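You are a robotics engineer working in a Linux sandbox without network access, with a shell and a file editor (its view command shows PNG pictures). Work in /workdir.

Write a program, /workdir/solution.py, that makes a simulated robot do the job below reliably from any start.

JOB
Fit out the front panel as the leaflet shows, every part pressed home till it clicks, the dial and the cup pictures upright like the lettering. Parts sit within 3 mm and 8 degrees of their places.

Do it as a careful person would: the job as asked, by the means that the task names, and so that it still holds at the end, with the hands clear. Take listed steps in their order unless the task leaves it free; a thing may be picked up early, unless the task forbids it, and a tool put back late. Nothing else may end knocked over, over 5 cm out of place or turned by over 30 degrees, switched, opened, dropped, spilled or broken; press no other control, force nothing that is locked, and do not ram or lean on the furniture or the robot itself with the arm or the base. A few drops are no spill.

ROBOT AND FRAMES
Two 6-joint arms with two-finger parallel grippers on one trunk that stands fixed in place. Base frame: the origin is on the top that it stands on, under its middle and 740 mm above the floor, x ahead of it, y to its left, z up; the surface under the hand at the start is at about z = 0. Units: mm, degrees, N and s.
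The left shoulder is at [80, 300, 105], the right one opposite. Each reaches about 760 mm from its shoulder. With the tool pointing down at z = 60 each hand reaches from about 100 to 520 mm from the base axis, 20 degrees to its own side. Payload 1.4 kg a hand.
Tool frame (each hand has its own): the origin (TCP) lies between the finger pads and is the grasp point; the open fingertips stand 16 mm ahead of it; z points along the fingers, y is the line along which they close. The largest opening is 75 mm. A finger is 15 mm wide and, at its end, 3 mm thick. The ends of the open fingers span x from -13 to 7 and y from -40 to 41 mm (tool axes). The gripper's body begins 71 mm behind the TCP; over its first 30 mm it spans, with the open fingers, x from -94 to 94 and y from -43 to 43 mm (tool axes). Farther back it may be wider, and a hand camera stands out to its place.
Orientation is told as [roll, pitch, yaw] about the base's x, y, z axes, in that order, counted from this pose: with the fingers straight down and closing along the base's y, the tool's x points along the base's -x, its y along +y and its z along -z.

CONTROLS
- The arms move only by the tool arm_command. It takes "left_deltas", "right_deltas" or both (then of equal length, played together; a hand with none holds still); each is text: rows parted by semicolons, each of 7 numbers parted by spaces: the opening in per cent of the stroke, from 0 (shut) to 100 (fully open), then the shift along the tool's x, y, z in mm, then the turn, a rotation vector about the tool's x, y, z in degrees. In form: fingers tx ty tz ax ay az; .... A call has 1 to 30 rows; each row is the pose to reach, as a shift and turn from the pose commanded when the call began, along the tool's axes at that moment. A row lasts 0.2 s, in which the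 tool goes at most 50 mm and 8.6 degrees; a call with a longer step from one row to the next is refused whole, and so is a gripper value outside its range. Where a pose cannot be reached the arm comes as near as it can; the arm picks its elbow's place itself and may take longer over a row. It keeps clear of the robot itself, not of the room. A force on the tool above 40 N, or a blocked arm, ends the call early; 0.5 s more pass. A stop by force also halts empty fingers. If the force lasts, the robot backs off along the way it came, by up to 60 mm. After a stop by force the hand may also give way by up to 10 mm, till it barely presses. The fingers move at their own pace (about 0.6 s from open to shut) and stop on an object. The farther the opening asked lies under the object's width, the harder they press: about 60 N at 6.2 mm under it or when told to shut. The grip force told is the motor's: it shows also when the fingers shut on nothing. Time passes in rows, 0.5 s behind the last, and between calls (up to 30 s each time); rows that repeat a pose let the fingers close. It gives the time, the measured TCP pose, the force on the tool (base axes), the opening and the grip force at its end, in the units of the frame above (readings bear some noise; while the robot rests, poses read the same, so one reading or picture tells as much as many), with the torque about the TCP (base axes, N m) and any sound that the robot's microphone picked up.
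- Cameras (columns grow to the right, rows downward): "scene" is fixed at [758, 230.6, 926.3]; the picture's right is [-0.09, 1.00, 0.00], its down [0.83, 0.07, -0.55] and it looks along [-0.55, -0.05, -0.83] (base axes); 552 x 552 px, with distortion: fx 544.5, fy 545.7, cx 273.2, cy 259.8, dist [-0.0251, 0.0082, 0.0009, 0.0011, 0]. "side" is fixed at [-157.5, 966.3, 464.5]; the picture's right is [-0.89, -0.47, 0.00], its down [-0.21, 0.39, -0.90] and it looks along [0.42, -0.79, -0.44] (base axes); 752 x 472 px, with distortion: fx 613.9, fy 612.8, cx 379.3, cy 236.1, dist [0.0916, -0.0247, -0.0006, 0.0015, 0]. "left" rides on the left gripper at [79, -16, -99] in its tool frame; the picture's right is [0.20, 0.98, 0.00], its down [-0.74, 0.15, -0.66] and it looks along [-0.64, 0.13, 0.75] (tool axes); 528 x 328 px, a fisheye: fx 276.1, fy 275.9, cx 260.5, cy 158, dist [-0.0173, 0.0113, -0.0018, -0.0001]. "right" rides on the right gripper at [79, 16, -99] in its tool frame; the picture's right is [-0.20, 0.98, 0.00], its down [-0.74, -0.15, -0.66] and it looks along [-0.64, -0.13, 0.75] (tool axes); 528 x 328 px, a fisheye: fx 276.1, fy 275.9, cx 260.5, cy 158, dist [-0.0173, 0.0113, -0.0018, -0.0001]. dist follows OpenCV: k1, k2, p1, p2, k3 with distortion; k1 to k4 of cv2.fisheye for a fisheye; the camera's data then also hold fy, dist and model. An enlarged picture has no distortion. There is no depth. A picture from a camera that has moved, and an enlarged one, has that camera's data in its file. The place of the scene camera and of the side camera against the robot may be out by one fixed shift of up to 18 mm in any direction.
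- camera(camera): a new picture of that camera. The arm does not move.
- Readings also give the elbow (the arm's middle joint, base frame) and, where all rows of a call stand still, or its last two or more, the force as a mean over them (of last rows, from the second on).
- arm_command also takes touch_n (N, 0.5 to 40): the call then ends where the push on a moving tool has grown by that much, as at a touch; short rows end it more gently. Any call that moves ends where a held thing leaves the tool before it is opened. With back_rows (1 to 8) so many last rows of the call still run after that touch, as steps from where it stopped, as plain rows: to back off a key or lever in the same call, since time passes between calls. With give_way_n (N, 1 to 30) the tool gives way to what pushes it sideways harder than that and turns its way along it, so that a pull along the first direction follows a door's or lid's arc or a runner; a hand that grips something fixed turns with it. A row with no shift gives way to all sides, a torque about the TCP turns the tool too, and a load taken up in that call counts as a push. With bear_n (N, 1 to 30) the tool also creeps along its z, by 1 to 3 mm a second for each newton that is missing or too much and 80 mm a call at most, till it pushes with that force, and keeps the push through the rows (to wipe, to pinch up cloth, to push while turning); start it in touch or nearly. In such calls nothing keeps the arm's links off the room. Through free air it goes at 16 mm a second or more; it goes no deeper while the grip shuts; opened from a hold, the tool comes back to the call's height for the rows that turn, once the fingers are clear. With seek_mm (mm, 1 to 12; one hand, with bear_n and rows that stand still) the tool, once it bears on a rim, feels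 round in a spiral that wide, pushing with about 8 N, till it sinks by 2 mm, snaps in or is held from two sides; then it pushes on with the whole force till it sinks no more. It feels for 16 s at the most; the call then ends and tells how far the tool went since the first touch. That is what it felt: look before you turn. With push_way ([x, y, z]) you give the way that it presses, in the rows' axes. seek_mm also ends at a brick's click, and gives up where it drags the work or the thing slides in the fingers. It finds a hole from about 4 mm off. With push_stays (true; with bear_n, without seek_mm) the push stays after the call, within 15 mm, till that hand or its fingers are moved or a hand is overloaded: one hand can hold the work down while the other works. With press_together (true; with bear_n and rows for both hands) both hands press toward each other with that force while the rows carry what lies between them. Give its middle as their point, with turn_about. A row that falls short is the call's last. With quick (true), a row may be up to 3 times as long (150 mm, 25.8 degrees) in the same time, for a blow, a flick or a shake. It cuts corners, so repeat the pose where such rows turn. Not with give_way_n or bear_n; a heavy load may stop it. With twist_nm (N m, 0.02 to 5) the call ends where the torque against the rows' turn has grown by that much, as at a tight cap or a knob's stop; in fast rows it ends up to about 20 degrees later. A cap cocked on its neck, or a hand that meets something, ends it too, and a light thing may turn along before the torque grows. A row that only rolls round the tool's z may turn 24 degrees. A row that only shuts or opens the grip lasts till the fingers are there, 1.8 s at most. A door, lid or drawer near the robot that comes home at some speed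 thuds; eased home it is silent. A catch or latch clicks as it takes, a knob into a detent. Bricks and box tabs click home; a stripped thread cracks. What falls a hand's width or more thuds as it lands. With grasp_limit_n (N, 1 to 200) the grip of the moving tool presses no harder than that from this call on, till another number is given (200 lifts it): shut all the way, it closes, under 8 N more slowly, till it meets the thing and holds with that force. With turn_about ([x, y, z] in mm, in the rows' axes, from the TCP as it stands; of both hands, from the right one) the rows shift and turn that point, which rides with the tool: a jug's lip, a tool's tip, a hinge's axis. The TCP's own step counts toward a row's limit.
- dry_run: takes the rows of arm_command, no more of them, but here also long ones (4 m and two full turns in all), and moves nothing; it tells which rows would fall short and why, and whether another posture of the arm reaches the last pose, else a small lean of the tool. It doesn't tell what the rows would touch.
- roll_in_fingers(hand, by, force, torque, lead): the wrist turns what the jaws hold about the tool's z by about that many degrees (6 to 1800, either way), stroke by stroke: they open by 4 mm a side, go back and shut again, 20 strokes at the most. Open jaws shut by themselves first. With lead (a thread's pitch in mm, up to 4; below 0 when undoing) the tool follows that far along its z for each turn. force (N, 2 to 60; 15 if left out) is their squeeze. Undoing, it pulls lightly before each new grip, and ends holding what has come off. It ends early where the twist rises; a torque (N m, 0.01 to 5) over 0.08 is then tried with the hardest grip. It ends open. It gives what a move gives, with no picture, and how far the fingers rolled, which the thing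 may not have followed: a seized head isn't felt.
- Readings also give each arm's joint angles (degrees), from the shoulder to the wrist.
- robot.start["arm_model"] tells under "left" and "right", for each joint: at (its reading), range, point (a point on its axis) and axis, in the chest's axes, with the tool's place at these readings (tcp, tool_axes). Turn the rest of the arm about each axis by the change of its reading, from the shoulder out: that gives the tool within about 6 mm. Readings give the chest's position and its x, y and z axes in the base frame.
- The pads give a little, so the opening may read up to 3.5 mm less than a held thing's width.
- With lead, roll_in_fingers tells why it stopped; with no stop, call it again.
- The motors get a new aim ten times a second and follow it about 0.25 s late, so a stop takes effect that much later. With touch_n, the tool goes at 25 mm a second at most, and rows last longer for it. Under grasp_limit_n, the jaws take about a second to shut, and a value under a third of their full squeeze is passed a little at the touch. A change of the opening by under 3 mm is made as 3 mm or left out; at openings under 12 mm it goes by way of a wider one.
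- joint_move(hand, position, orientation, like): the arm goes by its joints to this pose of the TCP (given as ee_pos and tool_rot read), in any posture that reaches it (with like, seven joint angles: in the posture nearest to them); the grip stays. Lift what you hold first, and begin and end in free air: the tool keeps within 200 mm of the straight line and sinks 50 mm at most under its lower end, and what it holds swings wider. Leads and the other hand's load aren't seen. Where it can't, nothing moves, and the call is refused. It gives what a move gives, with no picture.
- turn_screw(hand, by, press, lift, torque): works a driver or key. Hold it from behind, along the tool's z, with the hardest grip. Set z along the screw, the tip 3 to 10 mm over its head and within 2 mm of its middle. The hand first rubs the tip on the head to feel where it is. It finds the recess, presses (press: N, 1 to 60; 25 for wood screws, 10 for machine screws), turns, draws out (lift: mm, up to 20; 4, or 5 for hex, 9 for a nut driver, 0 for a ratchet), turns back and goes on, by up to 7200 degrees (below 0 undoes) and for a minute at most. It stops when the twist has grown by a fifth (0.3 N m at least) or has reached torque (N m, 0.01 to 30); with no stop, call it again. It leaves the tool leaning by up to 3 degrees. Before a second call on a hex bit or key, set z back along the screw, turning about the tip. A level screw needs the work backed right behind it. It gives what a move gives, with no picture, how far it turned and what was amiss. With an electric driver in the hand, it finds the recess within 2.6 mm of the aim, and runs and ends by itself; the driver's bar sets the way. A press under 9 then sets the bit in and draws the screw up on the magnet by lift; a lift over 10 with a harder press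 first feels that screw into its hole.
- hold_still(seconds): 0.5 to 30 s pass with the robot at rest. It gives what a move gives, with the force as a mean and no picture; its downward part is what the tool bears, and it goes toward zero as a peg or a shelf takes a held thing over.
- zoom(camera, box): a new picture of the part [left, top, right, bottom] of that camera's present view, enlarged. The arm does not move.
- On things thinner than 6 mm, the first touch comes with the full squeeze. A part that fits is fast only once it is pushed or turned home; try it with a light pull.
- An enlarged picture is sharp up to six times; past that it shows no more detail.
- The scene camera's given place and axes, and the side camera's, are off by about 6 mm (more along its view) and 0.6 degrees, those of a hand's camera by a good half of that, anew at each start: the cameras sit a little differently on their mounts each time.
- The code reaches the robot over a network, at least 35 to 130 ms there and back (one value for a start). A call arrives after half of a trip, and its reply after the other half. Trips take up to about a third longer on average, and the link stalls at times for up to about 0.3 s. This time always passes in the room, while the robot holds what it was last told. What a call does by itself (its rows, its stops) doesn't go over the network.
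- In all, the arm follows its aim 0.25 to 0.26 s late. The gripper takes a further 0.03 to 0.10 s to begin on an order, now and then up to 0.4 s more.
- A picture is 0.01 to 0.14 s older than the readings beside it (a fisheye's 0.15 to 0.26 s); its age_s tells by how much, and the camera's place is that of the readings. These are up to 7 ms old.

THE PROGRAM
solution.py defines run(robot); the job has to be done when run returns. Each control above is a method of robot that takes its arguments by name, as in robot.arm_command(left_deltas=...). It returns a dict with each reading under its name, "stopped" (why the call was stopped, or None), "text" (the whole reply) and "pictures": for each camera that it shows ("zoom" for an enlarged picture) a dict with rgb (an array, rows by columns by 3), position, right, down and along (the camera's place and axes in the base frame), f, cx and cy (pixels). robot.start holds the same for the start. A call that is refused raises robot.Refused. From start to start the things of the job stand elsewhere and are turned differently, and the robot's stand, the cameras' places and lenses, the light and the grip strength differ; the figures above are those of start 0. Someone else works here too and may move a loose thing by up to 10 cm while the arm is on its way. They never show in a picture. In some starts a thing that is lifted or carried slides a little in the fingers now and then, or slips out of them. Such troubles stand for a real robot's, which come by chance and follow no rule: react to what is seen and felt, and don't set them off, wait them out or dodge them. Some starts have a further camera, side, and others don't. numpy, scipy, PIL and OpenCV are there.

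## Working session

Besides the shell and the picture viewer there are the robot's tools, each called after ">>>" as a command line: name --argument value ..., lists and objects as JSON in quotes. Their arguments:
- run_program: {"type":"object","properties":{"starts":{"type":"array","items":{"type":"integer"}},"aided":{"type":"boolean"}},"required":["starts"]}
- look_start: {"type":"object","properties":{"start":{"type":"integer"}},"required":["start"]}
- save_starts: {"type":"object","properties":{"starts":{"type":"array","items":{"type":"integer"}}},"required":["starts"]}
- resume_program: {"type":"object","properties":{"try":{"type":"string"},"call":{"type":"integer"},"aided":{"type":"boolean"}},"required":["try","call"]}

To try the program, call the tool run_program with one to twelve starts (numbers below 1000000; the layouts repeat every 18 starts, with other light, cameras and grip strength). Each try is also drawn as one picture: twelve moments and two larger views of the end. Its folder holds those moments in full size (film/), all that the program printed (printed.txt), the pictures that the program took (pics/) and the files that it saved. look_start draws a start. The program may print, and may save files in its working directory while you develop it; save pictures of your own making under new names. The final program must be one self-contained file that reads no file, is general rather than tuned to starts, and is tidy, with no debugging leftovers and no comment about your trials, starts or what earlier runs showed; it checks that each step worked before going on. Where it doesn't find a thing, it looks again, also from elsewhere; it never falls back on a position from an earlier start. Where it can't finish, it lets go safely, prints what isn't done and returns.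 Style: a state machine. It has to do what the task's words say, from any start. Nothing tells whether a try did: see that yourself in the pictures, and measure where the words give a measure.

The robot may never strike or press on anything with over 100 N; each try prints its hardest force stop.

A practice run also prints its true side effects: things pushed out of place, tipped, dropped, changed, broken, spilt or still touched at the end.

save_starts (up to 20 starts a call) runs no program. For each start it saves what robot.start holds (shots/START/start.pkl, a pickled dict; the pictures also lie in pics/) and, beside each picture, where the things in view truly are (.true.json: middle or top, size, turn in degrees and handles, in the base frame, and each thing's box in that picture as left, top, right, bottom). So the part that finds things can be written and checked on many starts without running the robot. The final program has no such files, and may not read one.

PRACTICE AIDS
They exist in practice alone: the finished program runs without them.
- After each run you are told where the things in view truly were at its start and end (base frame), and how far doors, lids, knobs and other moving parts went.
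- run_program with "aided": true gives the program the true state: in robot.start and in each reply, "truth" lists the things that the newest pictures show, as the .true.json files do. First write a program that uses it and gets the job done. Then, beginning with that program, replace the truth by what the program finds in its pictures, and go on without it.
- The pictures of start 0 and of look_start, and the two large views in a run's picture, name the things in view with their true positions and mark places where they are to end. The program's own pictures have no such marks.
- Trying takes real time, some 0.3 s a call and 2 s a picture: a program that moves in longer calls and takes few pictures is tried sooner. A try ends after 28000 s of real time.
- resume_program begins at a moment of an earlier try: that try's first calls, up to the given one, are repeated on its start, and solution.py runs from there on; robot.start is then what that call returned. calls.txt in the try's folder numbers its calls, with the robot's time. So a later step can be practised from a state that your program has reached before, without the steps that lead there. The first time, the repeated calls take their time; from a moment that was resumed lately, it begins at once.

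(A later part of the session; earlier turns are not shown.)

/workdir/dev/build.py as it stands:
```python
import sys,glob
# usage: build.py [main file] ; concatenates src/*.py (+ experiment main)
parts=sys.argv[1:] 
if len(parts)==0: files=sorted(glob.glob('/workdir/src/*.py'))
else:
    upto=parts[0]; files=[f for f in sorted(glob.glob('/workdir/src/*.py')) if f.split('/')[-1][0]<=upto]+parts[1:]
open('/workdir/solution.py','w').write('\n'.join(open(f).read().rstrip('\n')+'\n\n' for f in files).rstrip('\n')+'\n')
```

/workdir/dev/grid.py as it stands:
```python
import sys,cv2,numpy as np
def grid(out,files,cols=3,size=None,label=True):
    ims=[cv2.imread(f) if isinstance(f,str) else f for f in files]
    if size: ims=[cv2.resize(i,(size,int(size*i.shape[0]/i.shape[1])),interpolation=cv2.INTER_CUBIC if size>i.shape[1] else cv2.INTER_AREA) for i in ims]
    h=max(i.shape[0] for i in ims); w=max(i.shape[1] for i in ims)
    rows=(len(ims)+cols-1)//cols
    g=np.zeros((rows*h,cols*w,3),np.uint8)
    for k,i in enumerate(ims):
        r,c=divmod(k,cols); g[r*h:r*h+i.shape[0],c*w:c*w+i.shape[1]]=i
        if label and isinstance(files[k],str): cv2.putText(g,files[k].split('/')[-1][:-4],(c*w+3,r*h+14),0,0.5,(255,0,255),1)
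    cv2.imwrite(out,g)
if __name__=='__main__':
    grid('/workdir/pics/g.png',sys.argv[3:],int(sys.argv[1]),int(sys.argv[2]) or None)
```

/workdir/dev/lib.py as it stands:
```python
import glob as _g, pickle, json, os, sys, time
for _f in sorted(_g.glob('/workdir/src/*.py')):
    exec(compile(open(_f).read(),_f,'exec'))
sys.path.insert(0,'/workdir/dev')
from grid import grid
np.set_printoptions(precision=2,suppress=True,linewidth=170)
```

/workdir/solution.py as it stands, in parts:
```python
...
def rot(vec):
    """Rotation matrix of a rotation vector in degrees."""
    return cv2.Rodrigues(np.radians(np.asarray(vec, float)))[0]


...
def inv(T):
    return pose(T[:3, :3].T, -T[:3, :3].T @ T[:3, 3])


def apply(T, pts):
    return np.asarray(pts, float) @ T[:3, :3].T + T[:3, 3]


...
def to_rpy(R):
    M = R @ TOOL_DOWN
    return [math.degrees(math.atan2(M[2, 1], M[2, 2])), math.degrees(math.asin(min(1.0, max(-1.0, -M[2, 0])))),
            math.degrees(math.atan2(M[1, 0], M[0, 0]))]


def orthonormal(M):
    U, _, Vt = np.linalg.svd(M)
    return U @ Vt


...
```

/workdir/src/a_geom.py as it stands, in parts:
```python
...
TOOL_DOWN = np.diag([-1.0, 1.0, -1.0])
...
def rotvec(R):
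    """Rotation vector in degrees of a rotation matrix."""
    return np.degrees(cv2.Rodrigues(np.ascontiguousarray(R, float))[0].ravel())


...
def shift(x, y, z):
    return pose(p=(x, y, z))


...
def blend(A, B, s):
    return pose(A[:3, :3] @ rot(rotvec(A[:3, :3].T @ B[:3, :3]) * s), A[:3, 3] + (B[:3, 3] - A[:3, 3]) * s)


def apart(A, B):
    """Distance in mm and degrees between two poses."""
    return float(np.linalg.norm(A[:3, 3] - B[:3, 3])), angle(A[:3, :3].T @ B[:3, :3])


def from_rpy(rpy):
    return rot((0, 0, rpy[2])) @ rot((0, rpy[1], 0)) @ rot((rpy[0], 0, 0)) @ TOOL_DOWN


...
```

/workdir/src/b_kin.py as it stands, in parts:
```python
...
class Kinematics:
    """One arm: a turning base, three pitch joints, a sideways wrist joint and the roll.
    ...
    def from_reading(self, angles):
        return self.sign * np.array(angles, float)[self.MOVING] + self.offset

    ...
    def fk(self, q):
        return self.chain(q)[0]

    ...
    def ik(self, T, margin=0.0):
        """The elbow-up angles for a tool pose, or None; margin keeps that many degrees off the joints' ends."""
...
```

```bash
cd /workdir
cat > src/c_camera.py <<'E'
# --------------------------------------------------------------------------- pictures
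class View:
    """A picture with its camera: T is the camera's pose (x right, y down, z along the view)."""

    def __init__(self, data):
        self.rgb = data["rgb"]
        self.h, self.w = self.rgb.shape[:2]
        self.T = pose(orthonormal(np.array([data["right"], data["down"], data["along"]], float).T), data["position"])
        self.f = np.array([data["f"], data.get("fy", data["f"])], float)
        self.c = np.array([data["cx"], data["cy"]], float)
        self.dist = None if data.get("dist") is None else np.array(data["dist"], float)
        self.fisheye = data.get("model") == "fisheye"

    def pixels(self, pts):
        """Pixels of points given in the camera's frame."""
        pts = np.asarray(pts, float)
        xy = pts[..., :2] / np.maximum(pts[..., 2:], 1e-3)
        if self.dist is not None:
            r2 = (xy ** 2).sum(-1, keepdims=True)
            k = self.dist
            if self.fisheye:
                t = np.arctan(np.sqrt(r2))
                xy = xy * t * (1 + k[0] * t ** 2 + k[1] * t ** 4 + k[2] * t ** 6 + k[3] * t ** 8) / np.sqrt(r2 + 1e-12)
            else:
                r2 = np.minimum(r2, 1.5)
                xy = xy * (1 + k[0] * r2 + k[1] * r2 ** 2)
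        return xy * self.f + self.c

    def project(self, pts):
        return self.pixels(apply(inv(self.T), pts))

    def rays(self, uv):
        """Directions in the camera's frame for pixels of an enlarged picture."""
        xy = (np.asarray(uv, float) - self.c) / self.f
        return np.concatenate([xy, np.ones(xy.shape[:-1] + (1,))], -1)

    def on_plane(self, uv, z):
        d = self.rays(uv) @ self.T[:3, :3].T
        return self.T[:3, 3] + d * ((z - self.T[2, 3]) / np.minimum(d[..., 2:], -1e-3))

    def inside(self, uv, border=0.0):
        return (uv[..., 0] >= border) & (uv[..., 0] <= self.w - 1 - border) & (uv[..., 1] >= border) & (uv[..., 1] <= self.h - 1 - border)

E
cat > dev/x2.py <<'E'
import pickle
def run(robot):
    truth=robot.start['truth']; out=[]
    cams={c:View(p) for c,p in robot.start['pictures'].items()}
    def zoom(cam,p,size,name,**kw):
        v=cams[cam]; c=v.project(np.array(p,float)); d=np.linalg.norm(v.T[:3,3]-p); s=size/2*v.f[0]/d
        if not v.inside(c,3): return
        b=[max(0,c[0]-s),max(0,c[1]-s),min(v.w,c[0]+s),min(v.h,c[1]+s)]
        r=robot.zoom(camera=cam,box=[int(round(x)) for x in b]); out.append(dict(cam=cam,name=name,pic=r['pictures']['zoom'],**kw))
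    K={h:Kinematics(robot.start['arm_model'][h],np.array([0,0,105.])) for h in ('left','right')}
    for h,s in (('left',1),('right',-1)):
        T=K[h].fk(np.array([s*80,-10,88,100,0,0.])); r=robot.joint_move(hand=h,position=list(T[:3,3]),orientation=to_rpy(T[:3,:3]))
    r=robot.hold_still(seconds=1)
    for c in ('scene','side'):
        if c in cams:
            r=robot.camera(camera=c); out.append(dict(cam=c,name='full',pic=r['pictures'][c]))
            for t in r['truth']:
                if (t['name'],t['centre']) not in [(u['name'],u['centre']) for u in truth]: truth.append(t)
    for t in truth:
        p=np.array(t['centre'])
        if t['name']=='front panel':
            ax=rot((0,0,t['yaw']))[:,0]
            for c in ('scene','side'):
                if c in cams:
                    for s in (-150,0,150): zoom(c,p+ax*s,230,'panel',truth=t)
        elif t['name']=='leaflet': pass
        elif 'nut' in t['name'].split() or 'bin' in t['name']: pass
        elif 'board' in t['name']: zoom('scene',p,290,'board',truth=t)
        else: zoom('scene',p,110,t['name'],truth=t)
    pickle.dump(dict(out=out,truth=truth),open('data.pkl','wb'))
E
python3 dev/build.py c dev/x2.py
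```

```text
(no output)
```

>>> run_program --starts '[2,7,9]' --aided true

```text
start 2: the program ran to its end; ended at 8 s after 23 calls; force stops 0; side effects: none; picture: runs/006_start2/film.png
truly, at the start (base frame, mm): front panel middle [255.0, 147.0, 27.0], turned -90.0 degrees; white button cap middle [126.0, 260.0, 9.0], turned -97.0 degrees; yellow button cap middle [273.0, 440.0, 9.0], turned -168.0 degrees; green button cap middle [488.0, 288.0, 9.0], turned 49.0 degrees; blue button cap middle [225.0, 446.0, 9.0], turned -123.0 degrees; red button cap middle [509.0, 431.0, 9.0], turned 56.0 degrees; panel gauge middle [169.0, -151.0, 18.0], turned -76.0 degrees; green pilot lens middle [353.0, -176.0, 8.0], turned -139.0 degrees; orange pilot lens middle [374.0, -253.0, 8.0], turned -144.0 degrees; mains rocker middle [474.0, -15.0, 13.0], turned -179.0 degrees; walnut knob middle [124.0, 468.0, 14.0], turned 25.0 degrees; walnut knob middle [213.0, -260.0, 14.0], turned 93.0 degrees; kitting board middle [405.0, 255.0, 4.0], turned -90.0 degrees; brass union nut middle [584.0, -397.0, 12.0], turned -91.0 degrees; brass union nut middle [584.0, -430.0, 12.0], turned -15.0 degrees; brass union nut middle [621.0, -397.0, 12.0], turned 162.0 degrees
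truly, at the end (base frame, mm): front panel middle [255.0, 147.0, 27.0], turned -90.0 degrees; white button cap middle [126.0, 260.0, 9.0], turned -97.0 degrees; yellow button cap middle [273.0, 440.0, 9.0], turned -168.0 degrees; green button cap middle [488.0, 288.0, 9.0], turned 49.0 degrees; blue button cap middle [225.0, 446.0, 9.0], turned -123.0 degrees; red button cap middle [509.0, 431.0, 9.0], turned 56.0 degrees; panel gauge middle [169.0, -151.0, 18.0], turned -76.0 degrees; green pilot lens middle [353.0, -176.0, 8.0], turned -139.0 degrees; orange pilot lens middle [374.0, -253.0, 8.0], turned -144.0 degrees; mains rocker middle [474.0, -15.0, 13.0], turned -179.0 degrees; walnut knob middle [124.0, 468.0, 14.0], turned 25.0 degrees; walnut knob middle [213.0, -260.0, 14.0], turned 93.0 degrees; kitting board middle [405.0, 255.0, 4.0], turned -90.0 degrees

start 7: the program ran to its end; ended at 7 s after 23 calls; force stops 0; side effects: none; picture: runs/006_start7/film.png
truly, at the start (base frame, mm): front panel middle [303.0, 228.0, 27.0], turned 62.0 degrees; white button cap middle [601.0, 414.0, 9.0], turned -15.0 degrees; yellow button cap middle [713.0, 219.0, 9.0], turned -12.0 degrees; green button cap middle [524.0, 60.0, 12.0], turned 126.0 degrees; blue button cap middle [496.0, 227.0, 11.0], turned 121.0 degrees; red button cap middle [473.0, 1.0, 9.0], turned -80.0 degrees; panel gauge middle [250.0, -148.0, 22.0], turned -119.0 degrees; green pilot lens middle [393.0, -71.0, 8.0], turned 79.0 degrees; orange pilot lens middle [552.0, 257.0, 16.0], turned -72.0 degrees; mains rocker middle [148.0, -113.0, 13.0], turned -49.0 degrees; walnut knob middle [535.0, 392.0, 14.0], turned -174.0 degrees; walnut knob middle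 [140.0, -13.0, 14.0], turned 0.0 degrees; brass union nut middle [203.0, -411.0, 12.0], turned -136.0 degrees; brass union nut middle [229.0, -438.0, 12.0], turned 117.0 degrees; kitting board middle [546.0, 182.0, 4.0], turned -131.0 degrees; brass union nut middle [180.0, -435.0, 12.0], turned -60.0 degrees
truly, at the end (base frame, mm): front panel middle [303.0, 228.0, 27.0], turned 62.0 degrees; white button cap middle [601.0, 414.0, 9.0], turned -15.0 degrees; yellow button cap middle [713.0, 219.0, 9.0], turned -12.0 degrees; green button cap middle [524.0, 60.0, 12.0], turned 126.0 degrees; blue button cap middle [496.0, 227.0, 11.0], turned 121.0 degrees; red button cap middle [473.0, 1.0, 9.0], turned -80.0 degrees; panel gauge middle [250.0, -148.0, 22.0], turned -119.0 degrees; green pilot lens middle [393.0, -71.0, 8.0], turned 79.0 degrees; orange pilot lens middle [552.0, 257.0, 16.0], turned -72.0 degrees; mains rocker middle [148.0, -113.0, 13.0], turned -49.0 degrees; walnut knob middle [535.0, 392.0, 14.0], turned -174.0 degrees; walnut knob middle [140.0, -13.0, 14.0], turned 0.0 degrees; brass union nut middle [157.0, -458.0, 12.0], turned 86.0 degrees; brass union nut middle [180.0, -435.0, 12.0], turned -60.0 degrees; parts bin middle [219.0, -474.0, 30.0], turned -135.0 degrees; brass union nut middle [203.0, -411.0, 12.0], turned -136.0 degrees

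start 9: the program ran to its end; ended at 7 s after 24 calls; force stops 0; side effects: none; picture: runs/006_start9/film.png
truly, at the start (base frame, mm): front panel middle [200.0, -54.0, 27.0], turned -96.0 degrees; white button cap middle [297.0, 221.0, 10.0], turned 114.0 degrees; yellow button cap middle [342.0, 15.0, 17.0], turned -122.0 degrees; green button cap middle [458.0, 250.0, 9.0], turned -145.0 degrees; blue button cap middle [396.0, 150.0, 17.0], turned 123.0 degrees; red button cap middle [438.0, 69.0, 11.0], turned 131.0 degrees; panel gauge middle [237.0, -404.0, 18.0], turned -152.0 degrees; green pilot lens middle [312.0, -110.0, 16.0], turned -41.0 degrees; orange pilot lens middle [419.0, 0.0, 15.0], turned -24.0 degrees; mains rocker middle [313.0, -44.0, 13.0], turned -89.0 degrees; walnut knob middle [171.0, 252.0, 14.0], turned 79.0 degrees; walnut knob middle [365.0, -402.0, 14.0], turned 96.0 degrees; kitting board middle [355.0, -205.0, 15.0], turned -90.0 degrees; kitting board middle [366.0, 120.0, 4.0], turned -88.0 degrees; leaflet middle [555.0, -109.0, 133.0], turned -92.0 degrees; brass union nut middle [534.0, -547.0, 12.0], turned -91.0 degrees
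truly, at the end (base frame, mm): front panel middle [200.0, -54.0, 27.0], turned -96.0 degrees; white button cap middle [297.0, 221.0, 10.0], turned 114.0 degrees; yellow button cap middle [342.0, 15.0, 17.0], turned -122.0 degrees; green button cap middle [458.0, 250.0, 9.0], turned -145.0 degrees; blue button cap middle [396.0, 150.0, 17.0], turned 123.0 degrees; red button cap middle [438.0, 69.0, 11.0], turned 131.0 degrees; panel gauge middle [237.0, -404.0, 18.0], turned -152.0 degrees; green pilot lens middle [312.0, -110.0, 16.0], turned -41.0 degrees; orange pilot lens middle [419.0, 0.0, 15.0], turned -24.0 degrees; mains rocker middle [313.0, -44.0, 13.0], turned -89.0 degrees; walnut knob middle [171.0, 252.0, 14.0], turned 79.0 degrees; walnut knob middle [365.0, -402.0, 14.0], turned 96.0 degrees; kitting board middle [355.0, -205.0, 15.0], turned -90.0 degrees
```

```bash
cd /workdir; ls runs; ls runs/*start2 runs/*start2/pics | wc -l
```

```text
002_start13
003_start13
004_start13
005_start13
006_start2
006_start7
006_start9
58
```

```bash
cd /workdir; cat > /tmp/t.py <<'E'
exec(open('/workdir/dev/lib.py').read())
ims=[]
for s in (2,7,9):
    D=pickle.load(open(f'/workdir/runs/006_start{s}/data.pkl','rb'))
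    for o in D['out']:
        if o['name'] not in ('panel','full','board'): ims.append(o['pic']['rgb'][:,:,::-1].copy())
ims=[i[110:-110,110:-110] for i in ims]
grid('/workdir/pics/g.png',ims,8,240)
ims=[]
for s in (2,7,9):
    D=pickle.load(open(f'/workdir/runs/006_start{s}/data.pkl','rb'))
    for o in D['out']:
        if o['name'] in ('full',) and o['cam']=='scene': ims.append(o['pic']['rgb'][:,:,::-1].copy())
grid('/workdir/pics/g1.png',ims,3,552)
E
python3 /tmp/t.py
```

```text
(no output)
```

View /workdir/pics/g.png

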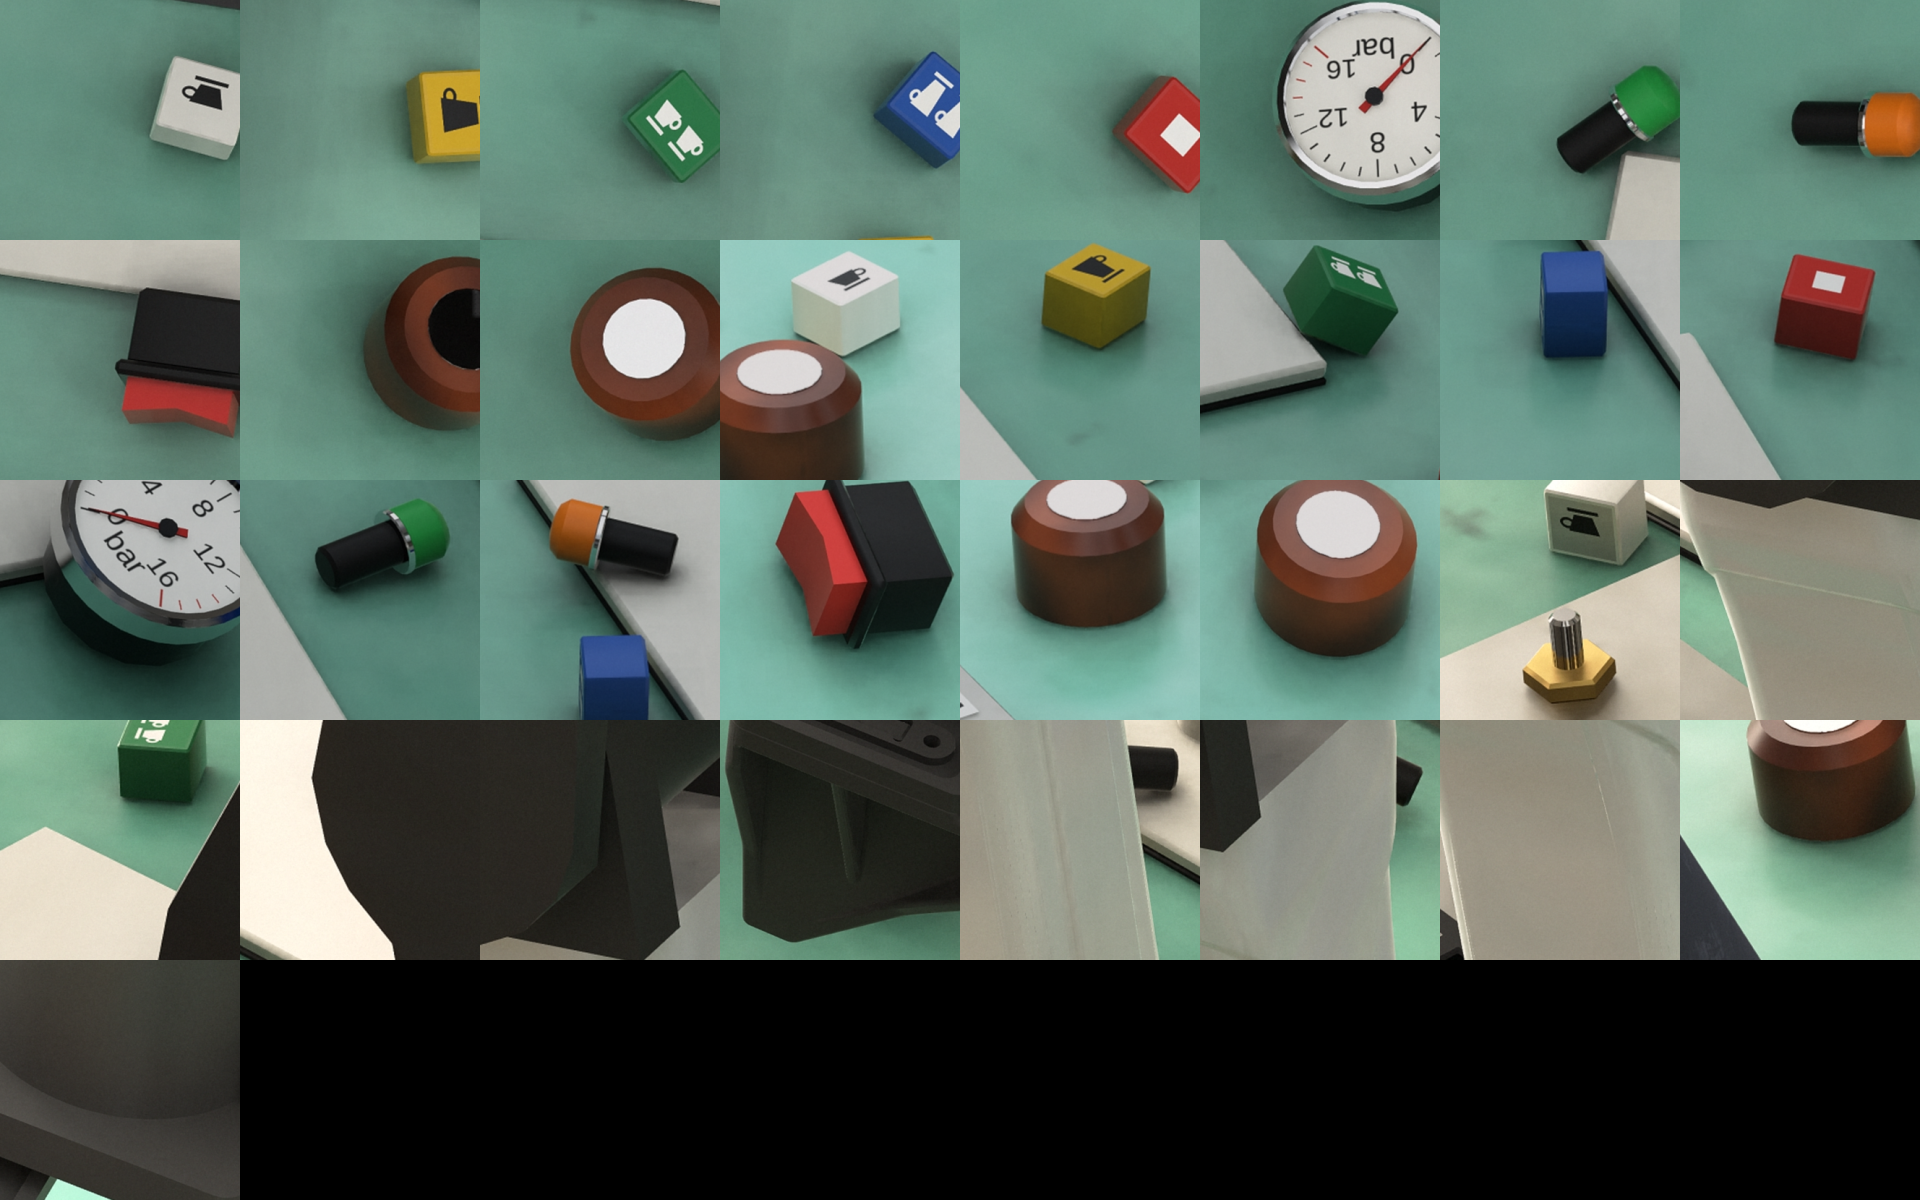

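View /workdir/pics/g1.png

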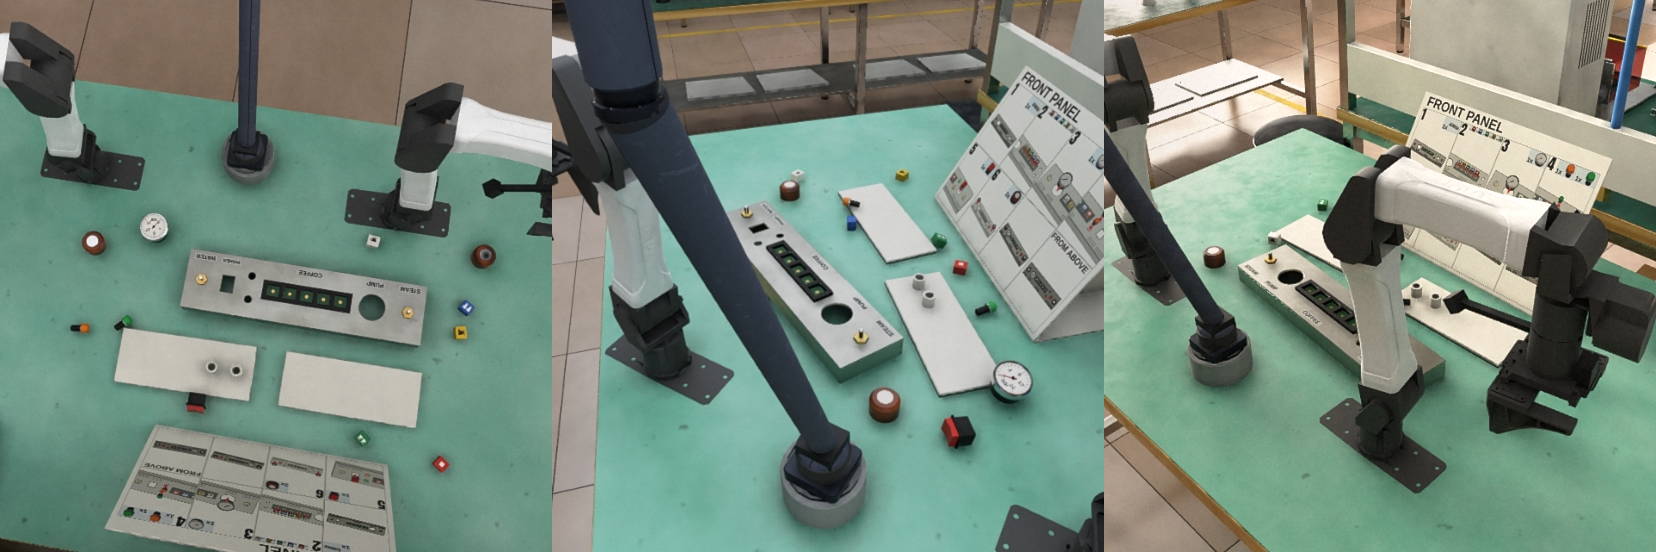

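```bash
cd /workdir; cat > /tmp/t.py <<'E'
exec(open('/workdir/dev/lib.py').read())
D=pickle.load(open(f'/workdir/runs/006_start2/data.pkl','rb'))
S=4
P=[o for o in D['out'] if o['name']=='panel' and o['cam']=='scene']
t=P[0]['truth']; Tp=pose(rot((0,0,t['yaw'])),[t['centre'][0],t['centre'][1],0])
def rect(P,Tp,z):
    xs=np.arange(-240*S,240*S)/S; ys=-np.arange(-70*S,70*S)/S
    X,Y=np.meshgrid(xs,ys); pts=apply(Tp,np.stack([X,Y,X*0+z],-1)); out=np.zeros(X.shape+(3,),np.uint8)
    for o in P:
        v=View(o['pic']); uv=v.project(pts).astype(np.float32); m=v.inside(uv,1)
        im=cv2.remap(v.rgb,uv[...,0],uv[...,1],cv2.INTER_CUBIC); out[m]=im[m]
    return out[:,:,::-1].copy()
o=rect(P,shift(5,17,0)@Tp,30)
for x in range(-240,240,20): cv2.line(o,((x+240)*S,0),((x+240)*S,10),(255,0,255)); cv2.putText(o,str(x),((x+240)*S+2,20),0,.4,(255,0,255))
for y in range(-60,70,20): cv2.line(o,(0,(70-y)*S),(10,(70-y)*S),(255,0,255)); cv2.putText(o,str(y),(12,(70-y)*S),0,.4,(255,0,255))
cv2.imwrite('/workdir/pics/g.png',o)
E
python3 /tmp/t.py
```

```text
(no output)
```

View /workdir/pics/g.png

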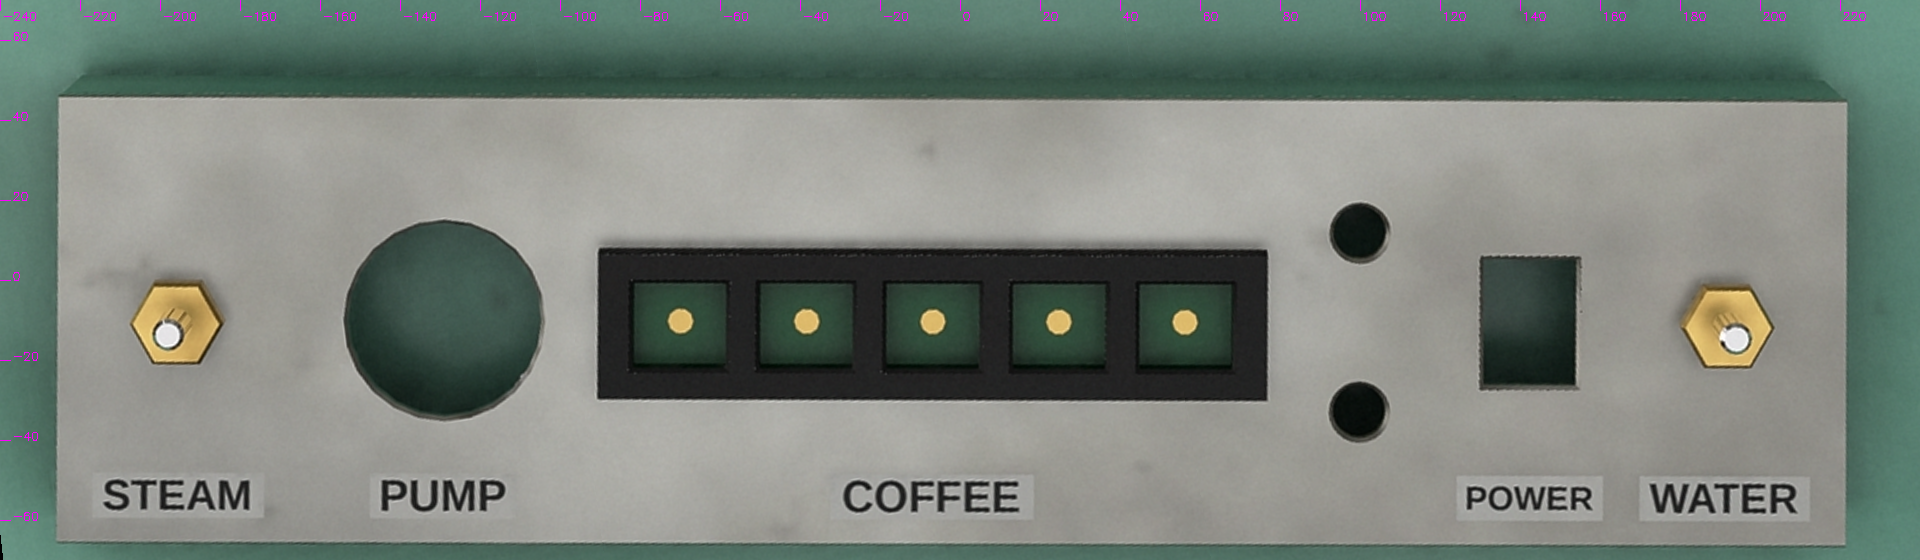

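```bash
cd /workdir; cat > dev/arm0.py <<'E'
import pickle
class Arm0:
    def __init__(s,robot,h):
        s.r=robot; s.h=h; s.K=Kinematics(robot.start['arm_model'][h],np.array([0,0,105.])); s.grip=100; s.take(robot.start); s.cmd=s.T.copy()
        s.cam=View(robot.start['pictures'][h]); s.mount=inv(s.T)@s.cam.T
    def take(s,r):
        s.last=r; s.T=pose(from_rpy(r[s.h+'_tool_rot']),r[s.h+'_ee_pos']); s.F=np.array(r[s.h+'_contact_force']); s.w=r[s.h+'_grip_width']; return r
    def jm(s,T):
        s.take(s.r.joint_move(hand=s.h,position=[float(x) for x in T[:3,3]],orientation=to_rpy(T[:3,:3]))); s.cmd=T.copy(); return s.take(s.r.hold_still(seconds=0.6))
    def rows(s,Ts,grip=None,**kw):
        if grip is not None: s.grip=grip
        txt=[]
        for T in Ts:
            D=inv(s.cmd)@T; txt.append(f'{s.grip:.1f} '+' '.join(f'{v:.3f}' for v in list(D[:3,3])+list(rotvec(D[:3,:3]))))
        s.cmd=Ts[-1].copy()
        return s.take(s.r.arm_command(**{s.h+'_deltas':'; '.join(txt)},**kw))
    def line(s,T,mm=25,deg=6,extra=1,**kw):
        d,a=apart(s.cmd,T); n=max(1,int(math.ceil(max(d/mm,a/deg))))
        return s.rows([blend(s.cmd,T,(k+1)/n) for k in range(n)]+[T]*extra,**kw)
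    def zoom(s,box): return s.r.zoom(camera=s.h,box=[int(round(x)) for x in box])['pictures']['zoom']
    def zoom_at(s,p,size):
        pc=apply(inv(s.T@s.mount),p); c=s.cam.pixels(pc); k=size/2*s.cam.f[0]/np.linalg.norm(pc)
        return s.zoom([max(0,c[0]-k),max(0,c[1]-k),min(528,c[0]+k),min(328,c[1]+k)])
def get_truth(robot):
    T=list(robot.start['truth'])
    return T
E
cat > dev/x3.py <<'E'
def run(robot):
    out=[]; truth=get_truth(robot); rng=np.random.default_rng(1)
    A={h:Arm0(robot,h) for h in ('left','right')}
    pan=[t for t in truth if t['name']=='front panel'][0]; Tp=pose(rot((0,0,pan['yaw'])),[pan['centre'][0],pan['centre'][1],0])
    for h,s in (('left',1),('right',-1)):
        a=A[h]; a.jm(a.K.fk(np.array([s*70,-10,88,100,0,0.])))
    for h,s in (('left',1),('right',-1)):
        a=A[h]
        for g in (100,60,30,0,100):
            a.rows([a.cmd]*4,grip=g)
            out.append(dict(h=h,name='fingers',w=a.w,T=a.T,pic=a.zoom([130,68,390,328])))
            if g in (30,0): out.append(dict(h=h,name='fingers',w=a.w,T=a.T,pic=a.zoom([200,90,320,210])))
        for c in ('scene','side'):
            v=View(robot.start['pictures'][c])
            a.jm(pose(from_rpy([0,0,0]),[330,s*270,130]))
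            for yaw in (0,-90,90):
                a.jm(pose(from_rpy([0,0,yaw]),[330,s*270,130]))
                p=apply(a.T,[-20,0,-90]); u=v.project(p); k=170*v.f[0]/np.linalg.norm(v.T[:3,3]-p)
                if v.inside(u) and h=='left': out.append(dict(h=h,name='gripper',cam=c,T=a.T,pic=robot.zoom(camera=c,box=[int(max(0,u[0]-k)),int(max(0,u[1]-k)),int(min(v.w,u[0]+k)),int(min(v.h,u[1]+k))])['pictures']['zoom']))
        n=0
        while n<22:
            p=apply(Tp,[rng.uniform(-200,200),rng.uniform(-20,20),rng.uniform(85,130)])
            R=rot((0,0,rng.uniform(-180,180)))@TOOL_DOWN; R=R@rot((rng.uniform(-15,15),rng.uniform(-45,10),0))
            T=pose(R,p); q=a.K.ik(T,5)
            if q is None or (T@a.mount)[2,3]<130: continue
            try:
                a.jm(a.K.fk(np.array([a.K.ik(a.T)[0],5,75,100,0,a.K.ik(a.T)[5]])))
                a.jm(T)
            except robot.Refused as e: print(e); continue
            n+=1
            out.append(dict(h=h,name='panel',T=a.T,q=a.K.from_reading(a.last[h+'_joint angles']),qc=q,pic=a.zoom([110,0,410,300])))
        a.jm(a.K.fk(np.array([a.K.ik(a.T)[0],5,75,100,0,0])))
        for t in truth:
            if not any(k in t['name'] for k in ('cap','gauge','lens','rocker','knob')): continue
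            p=np.array(t['centre']); d=p-a.K.base; az=math.degrees(math.atan2(d[1],d[0]))
            if (p[1]>0)!=(s>0): continue
            for tilt in (0,15,30,45):
                R=rot((0,0,az))@rot((0,-tilt,0))@TOOL_DOWN; T=pose(R,p)@shift(0,0,-60)
                if a.K.ik(T,3) is not None: break
            else: continue
            a.jm(a.K.fk(np.array([az,5,75,100,0,0])));a.jm(T)
            out.append(dict(h=h,name=t['name'],truth=t,T=a.T,pic=a.zoom_at(p,110)))
            a.jm(a.K.fk(np.array([az,5,75,100,0,0])))
        a.jm(a.K.fk(np.array([s*70,-10,88,100,0,0.])))
    pickle.dump(dict(out=out,truth=truth,mount={h:A[h].mount for h in A},model=robot.start['arm_model']),open('data.pkl','wb'))
E
python3 dev/build.py c dev/arm0.py dev/x3.py
```

```text
(no output)
```

>>> run_program --starts '[10,14]' --aided true

```text
start 10: the program ran to its end; ended at 370 s after 371 calls; force stops 0; side effects: none; picture: runs/007_start10/film.png
truly, at the start (base frame, mm): front panel middle [234.0, -10.0, 27.0], turned -88.0 degrees; white button cap middle [306.0, 236.0, 10.0], turned 107.0 degrees; yellow button cap middle [359.0, 61.0, 17.0], turned 74.0 degrees; green button cap middle [474.0, 58.0, 9.0], turned 125.0 degrees; blue button cap middle [116.0, 171.0, 9.0], turned -177.0 degrees; red button cap middle [220.0, 302.0, 9.0], turned -165.0 degrees; panel gauge middle [439.0, -203.0, 23.0], turned -136.0 degrees; green pilot lens middle [472.0, -1.0, 8.0], turned 124.0 degrees; orange pilot lens middle [442.0, -69.0, 8.0], turned 44.0 degrees; mains rocker middle [335.0, -312.0, 13.0], turned 97.0 degrees; walnut knob middle [409.0, 331.0, 14.0], turned 166.0 degrees; walnut knob middle [231.0, -309.0, 14.0], turned 90.0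 degrees; kitting board middle [377.0, 147.0, 4.0], turned -88.0 degrees; kitting board middle [380.0, -126.0, 15.0], turned -90.0 degrees; leaflet middle [622.0, 85.0, 133.0], turned -90.0 degrees; parts bin middle [640.0, -530.0, 30.0], turned -90.0 degrees
truly, at the end (base frame, mm): front panel middle [234.0, -10.0, 27.0], turned -88.0 degrees; white button cap middle [306.0, 236.0, 10.0], turned 107.0 degrees; yellow button cap middle [359.0, 61.0, 17.0], turned 74.0 degrees; green button cap middle [474.0, 58.0, 9.0], turned 125.0 degrees; blue button cap middle [116.0, 171.0, 9.0], turned -177.0 degrees; red button cap middle [220.0, 302.0, 9.0], turned -165.0 degrees; panel gauge middle [439.0, -203.0, 23.0], turned -136.0 degrees; green pilot lens middle [472.0, -1.0, 8.0], turned 124.0 degrees; orange pilot lens middle [442.0, -69.0, 8.0], turned 44.0 degrees; mains rocker middle [335.0, -312.0, 13.0], turned 97.0 degrees; walnut knob middle [409.0, 331.0, 14.0], turned 166.0 degrees; walnut knob middle [231.0, -309.0, 14.0], turned 90.0 degrees; kitting board middle [377.0, 147.0, 4.0], turned -88.0 degrees

start 14: the program ran to its end; ended at 357 s after 371 calls; force stops 0; side effects: none; picture: runs/007_start14/film.png
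truly, at the start (base frame, mm): front panel middle [217.0, -26.0, 27.0], turned -84.0 degrees; white button cap middle [501.0, 164.0, 9.0], turned -25.0 degrees; yellow button cap middle [270.0, 258.0, 9.0], turned 171.0 degrees; green button cap middle [438.0, 219.0, 17.0], turned 20.0 degrees; blue button cap middle [394.0, 163.0, 17.0], turned -66.0 degrees; red button cap middle [374.0, 275.0, 17.0], turned 85.0 degrees; panel gauge middle [366.0, -133.0, 26.0], turned 159.0 degrees; green pilot lens middle [479.0, -214.0, 8.0], turned -6.0 degrees; orange pilot lens middle [502.0, -140.0, 8.0], turned 29.0 degrees; mains rocker middle [500.0, -287.0, 13.0], turned -50.0 degrees; walnut knob middle [211.0, 325.0, 14.0], turned -163.0 degrees; walnut knob middle [197.0, -372.0, 14.0], turned 109.0 degrees; kitting board middle [405.0, 155.0, 4.0], turned -90.0 degrees; kitting board middle [381.0, -124.0, 15.0], turned -82.0 degrees; brass union nut middle [584.0, -563.0, 12.0], turned 131.0 degrees; parts bin middle [640.0, -530.0, 30.0], turned -90.0 degrees
truly, at the end (base frame, mm): front panel middle [217.0, -26.0, 27.0], turned -84.0 degrees; white button cap middle [501.0, 164.0, 9.0], turned -25.0 degrees; yellow button cap middle [270.0, 258.0, 9.0], turned 171.0 degrees; green button cap middle [438.0, 219.0, 17.0], turned 20.0 degrees; blue button cap middle [394.0, 163.0, 17.0], turned -66.0 degrees; red button cap middle [374.0, 275.0, 17.0], turned 85.0 degrees; panel gauge middle [366.0, -133.0, 26.0], turned 159.0 degrees; green pilot lens middle [479.0, -214.0, 8.0], turned -6.0 degrees; orange pilot lens middle [502.0, -140.0, 8.0], turned 29.0 degrees; mains rocker middle [500.0, -287.0, 13.0], turned -50.0 degrees; walnut knob middle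 [211.0, 325.0, 14.0], turned -163.0 degrees; walnut knob middle [197.0, -372.0, 14.0], turned 109.0 degrees; kitting board middle [405.0, 155.0, 4.0], turned -90.0 degrees
```

```bash
cd /workdir; cat > /tmp/t.py <<'E'
exec(open('/workdir/dev/lib.py').read())
D=[pickle.load(open(f'/workdir/runs/007_start{s}/data.pkl','rb'))['out'] for s in (10,14)]
im=lambda o:o['pic']['rgb'][:,:,::-1].copy()
grid('/workdir/pics/g.png',[im(o) for d in D for o in d if o['name']=='gripper'],4,480)
grid('/workdir/pics/g1.png',[im(o) for d in D for o in d if 'truth' in o],6,320)
grid('/workdir/pics/g2.png',[im(o) for o in D[0] if o['name']=='fingers'][:7]+[im(o) for o in D[0] if o['name']=='panel'][:5],4,480)
E
python3 /tmp/t.py
```

```text
(no output)
```

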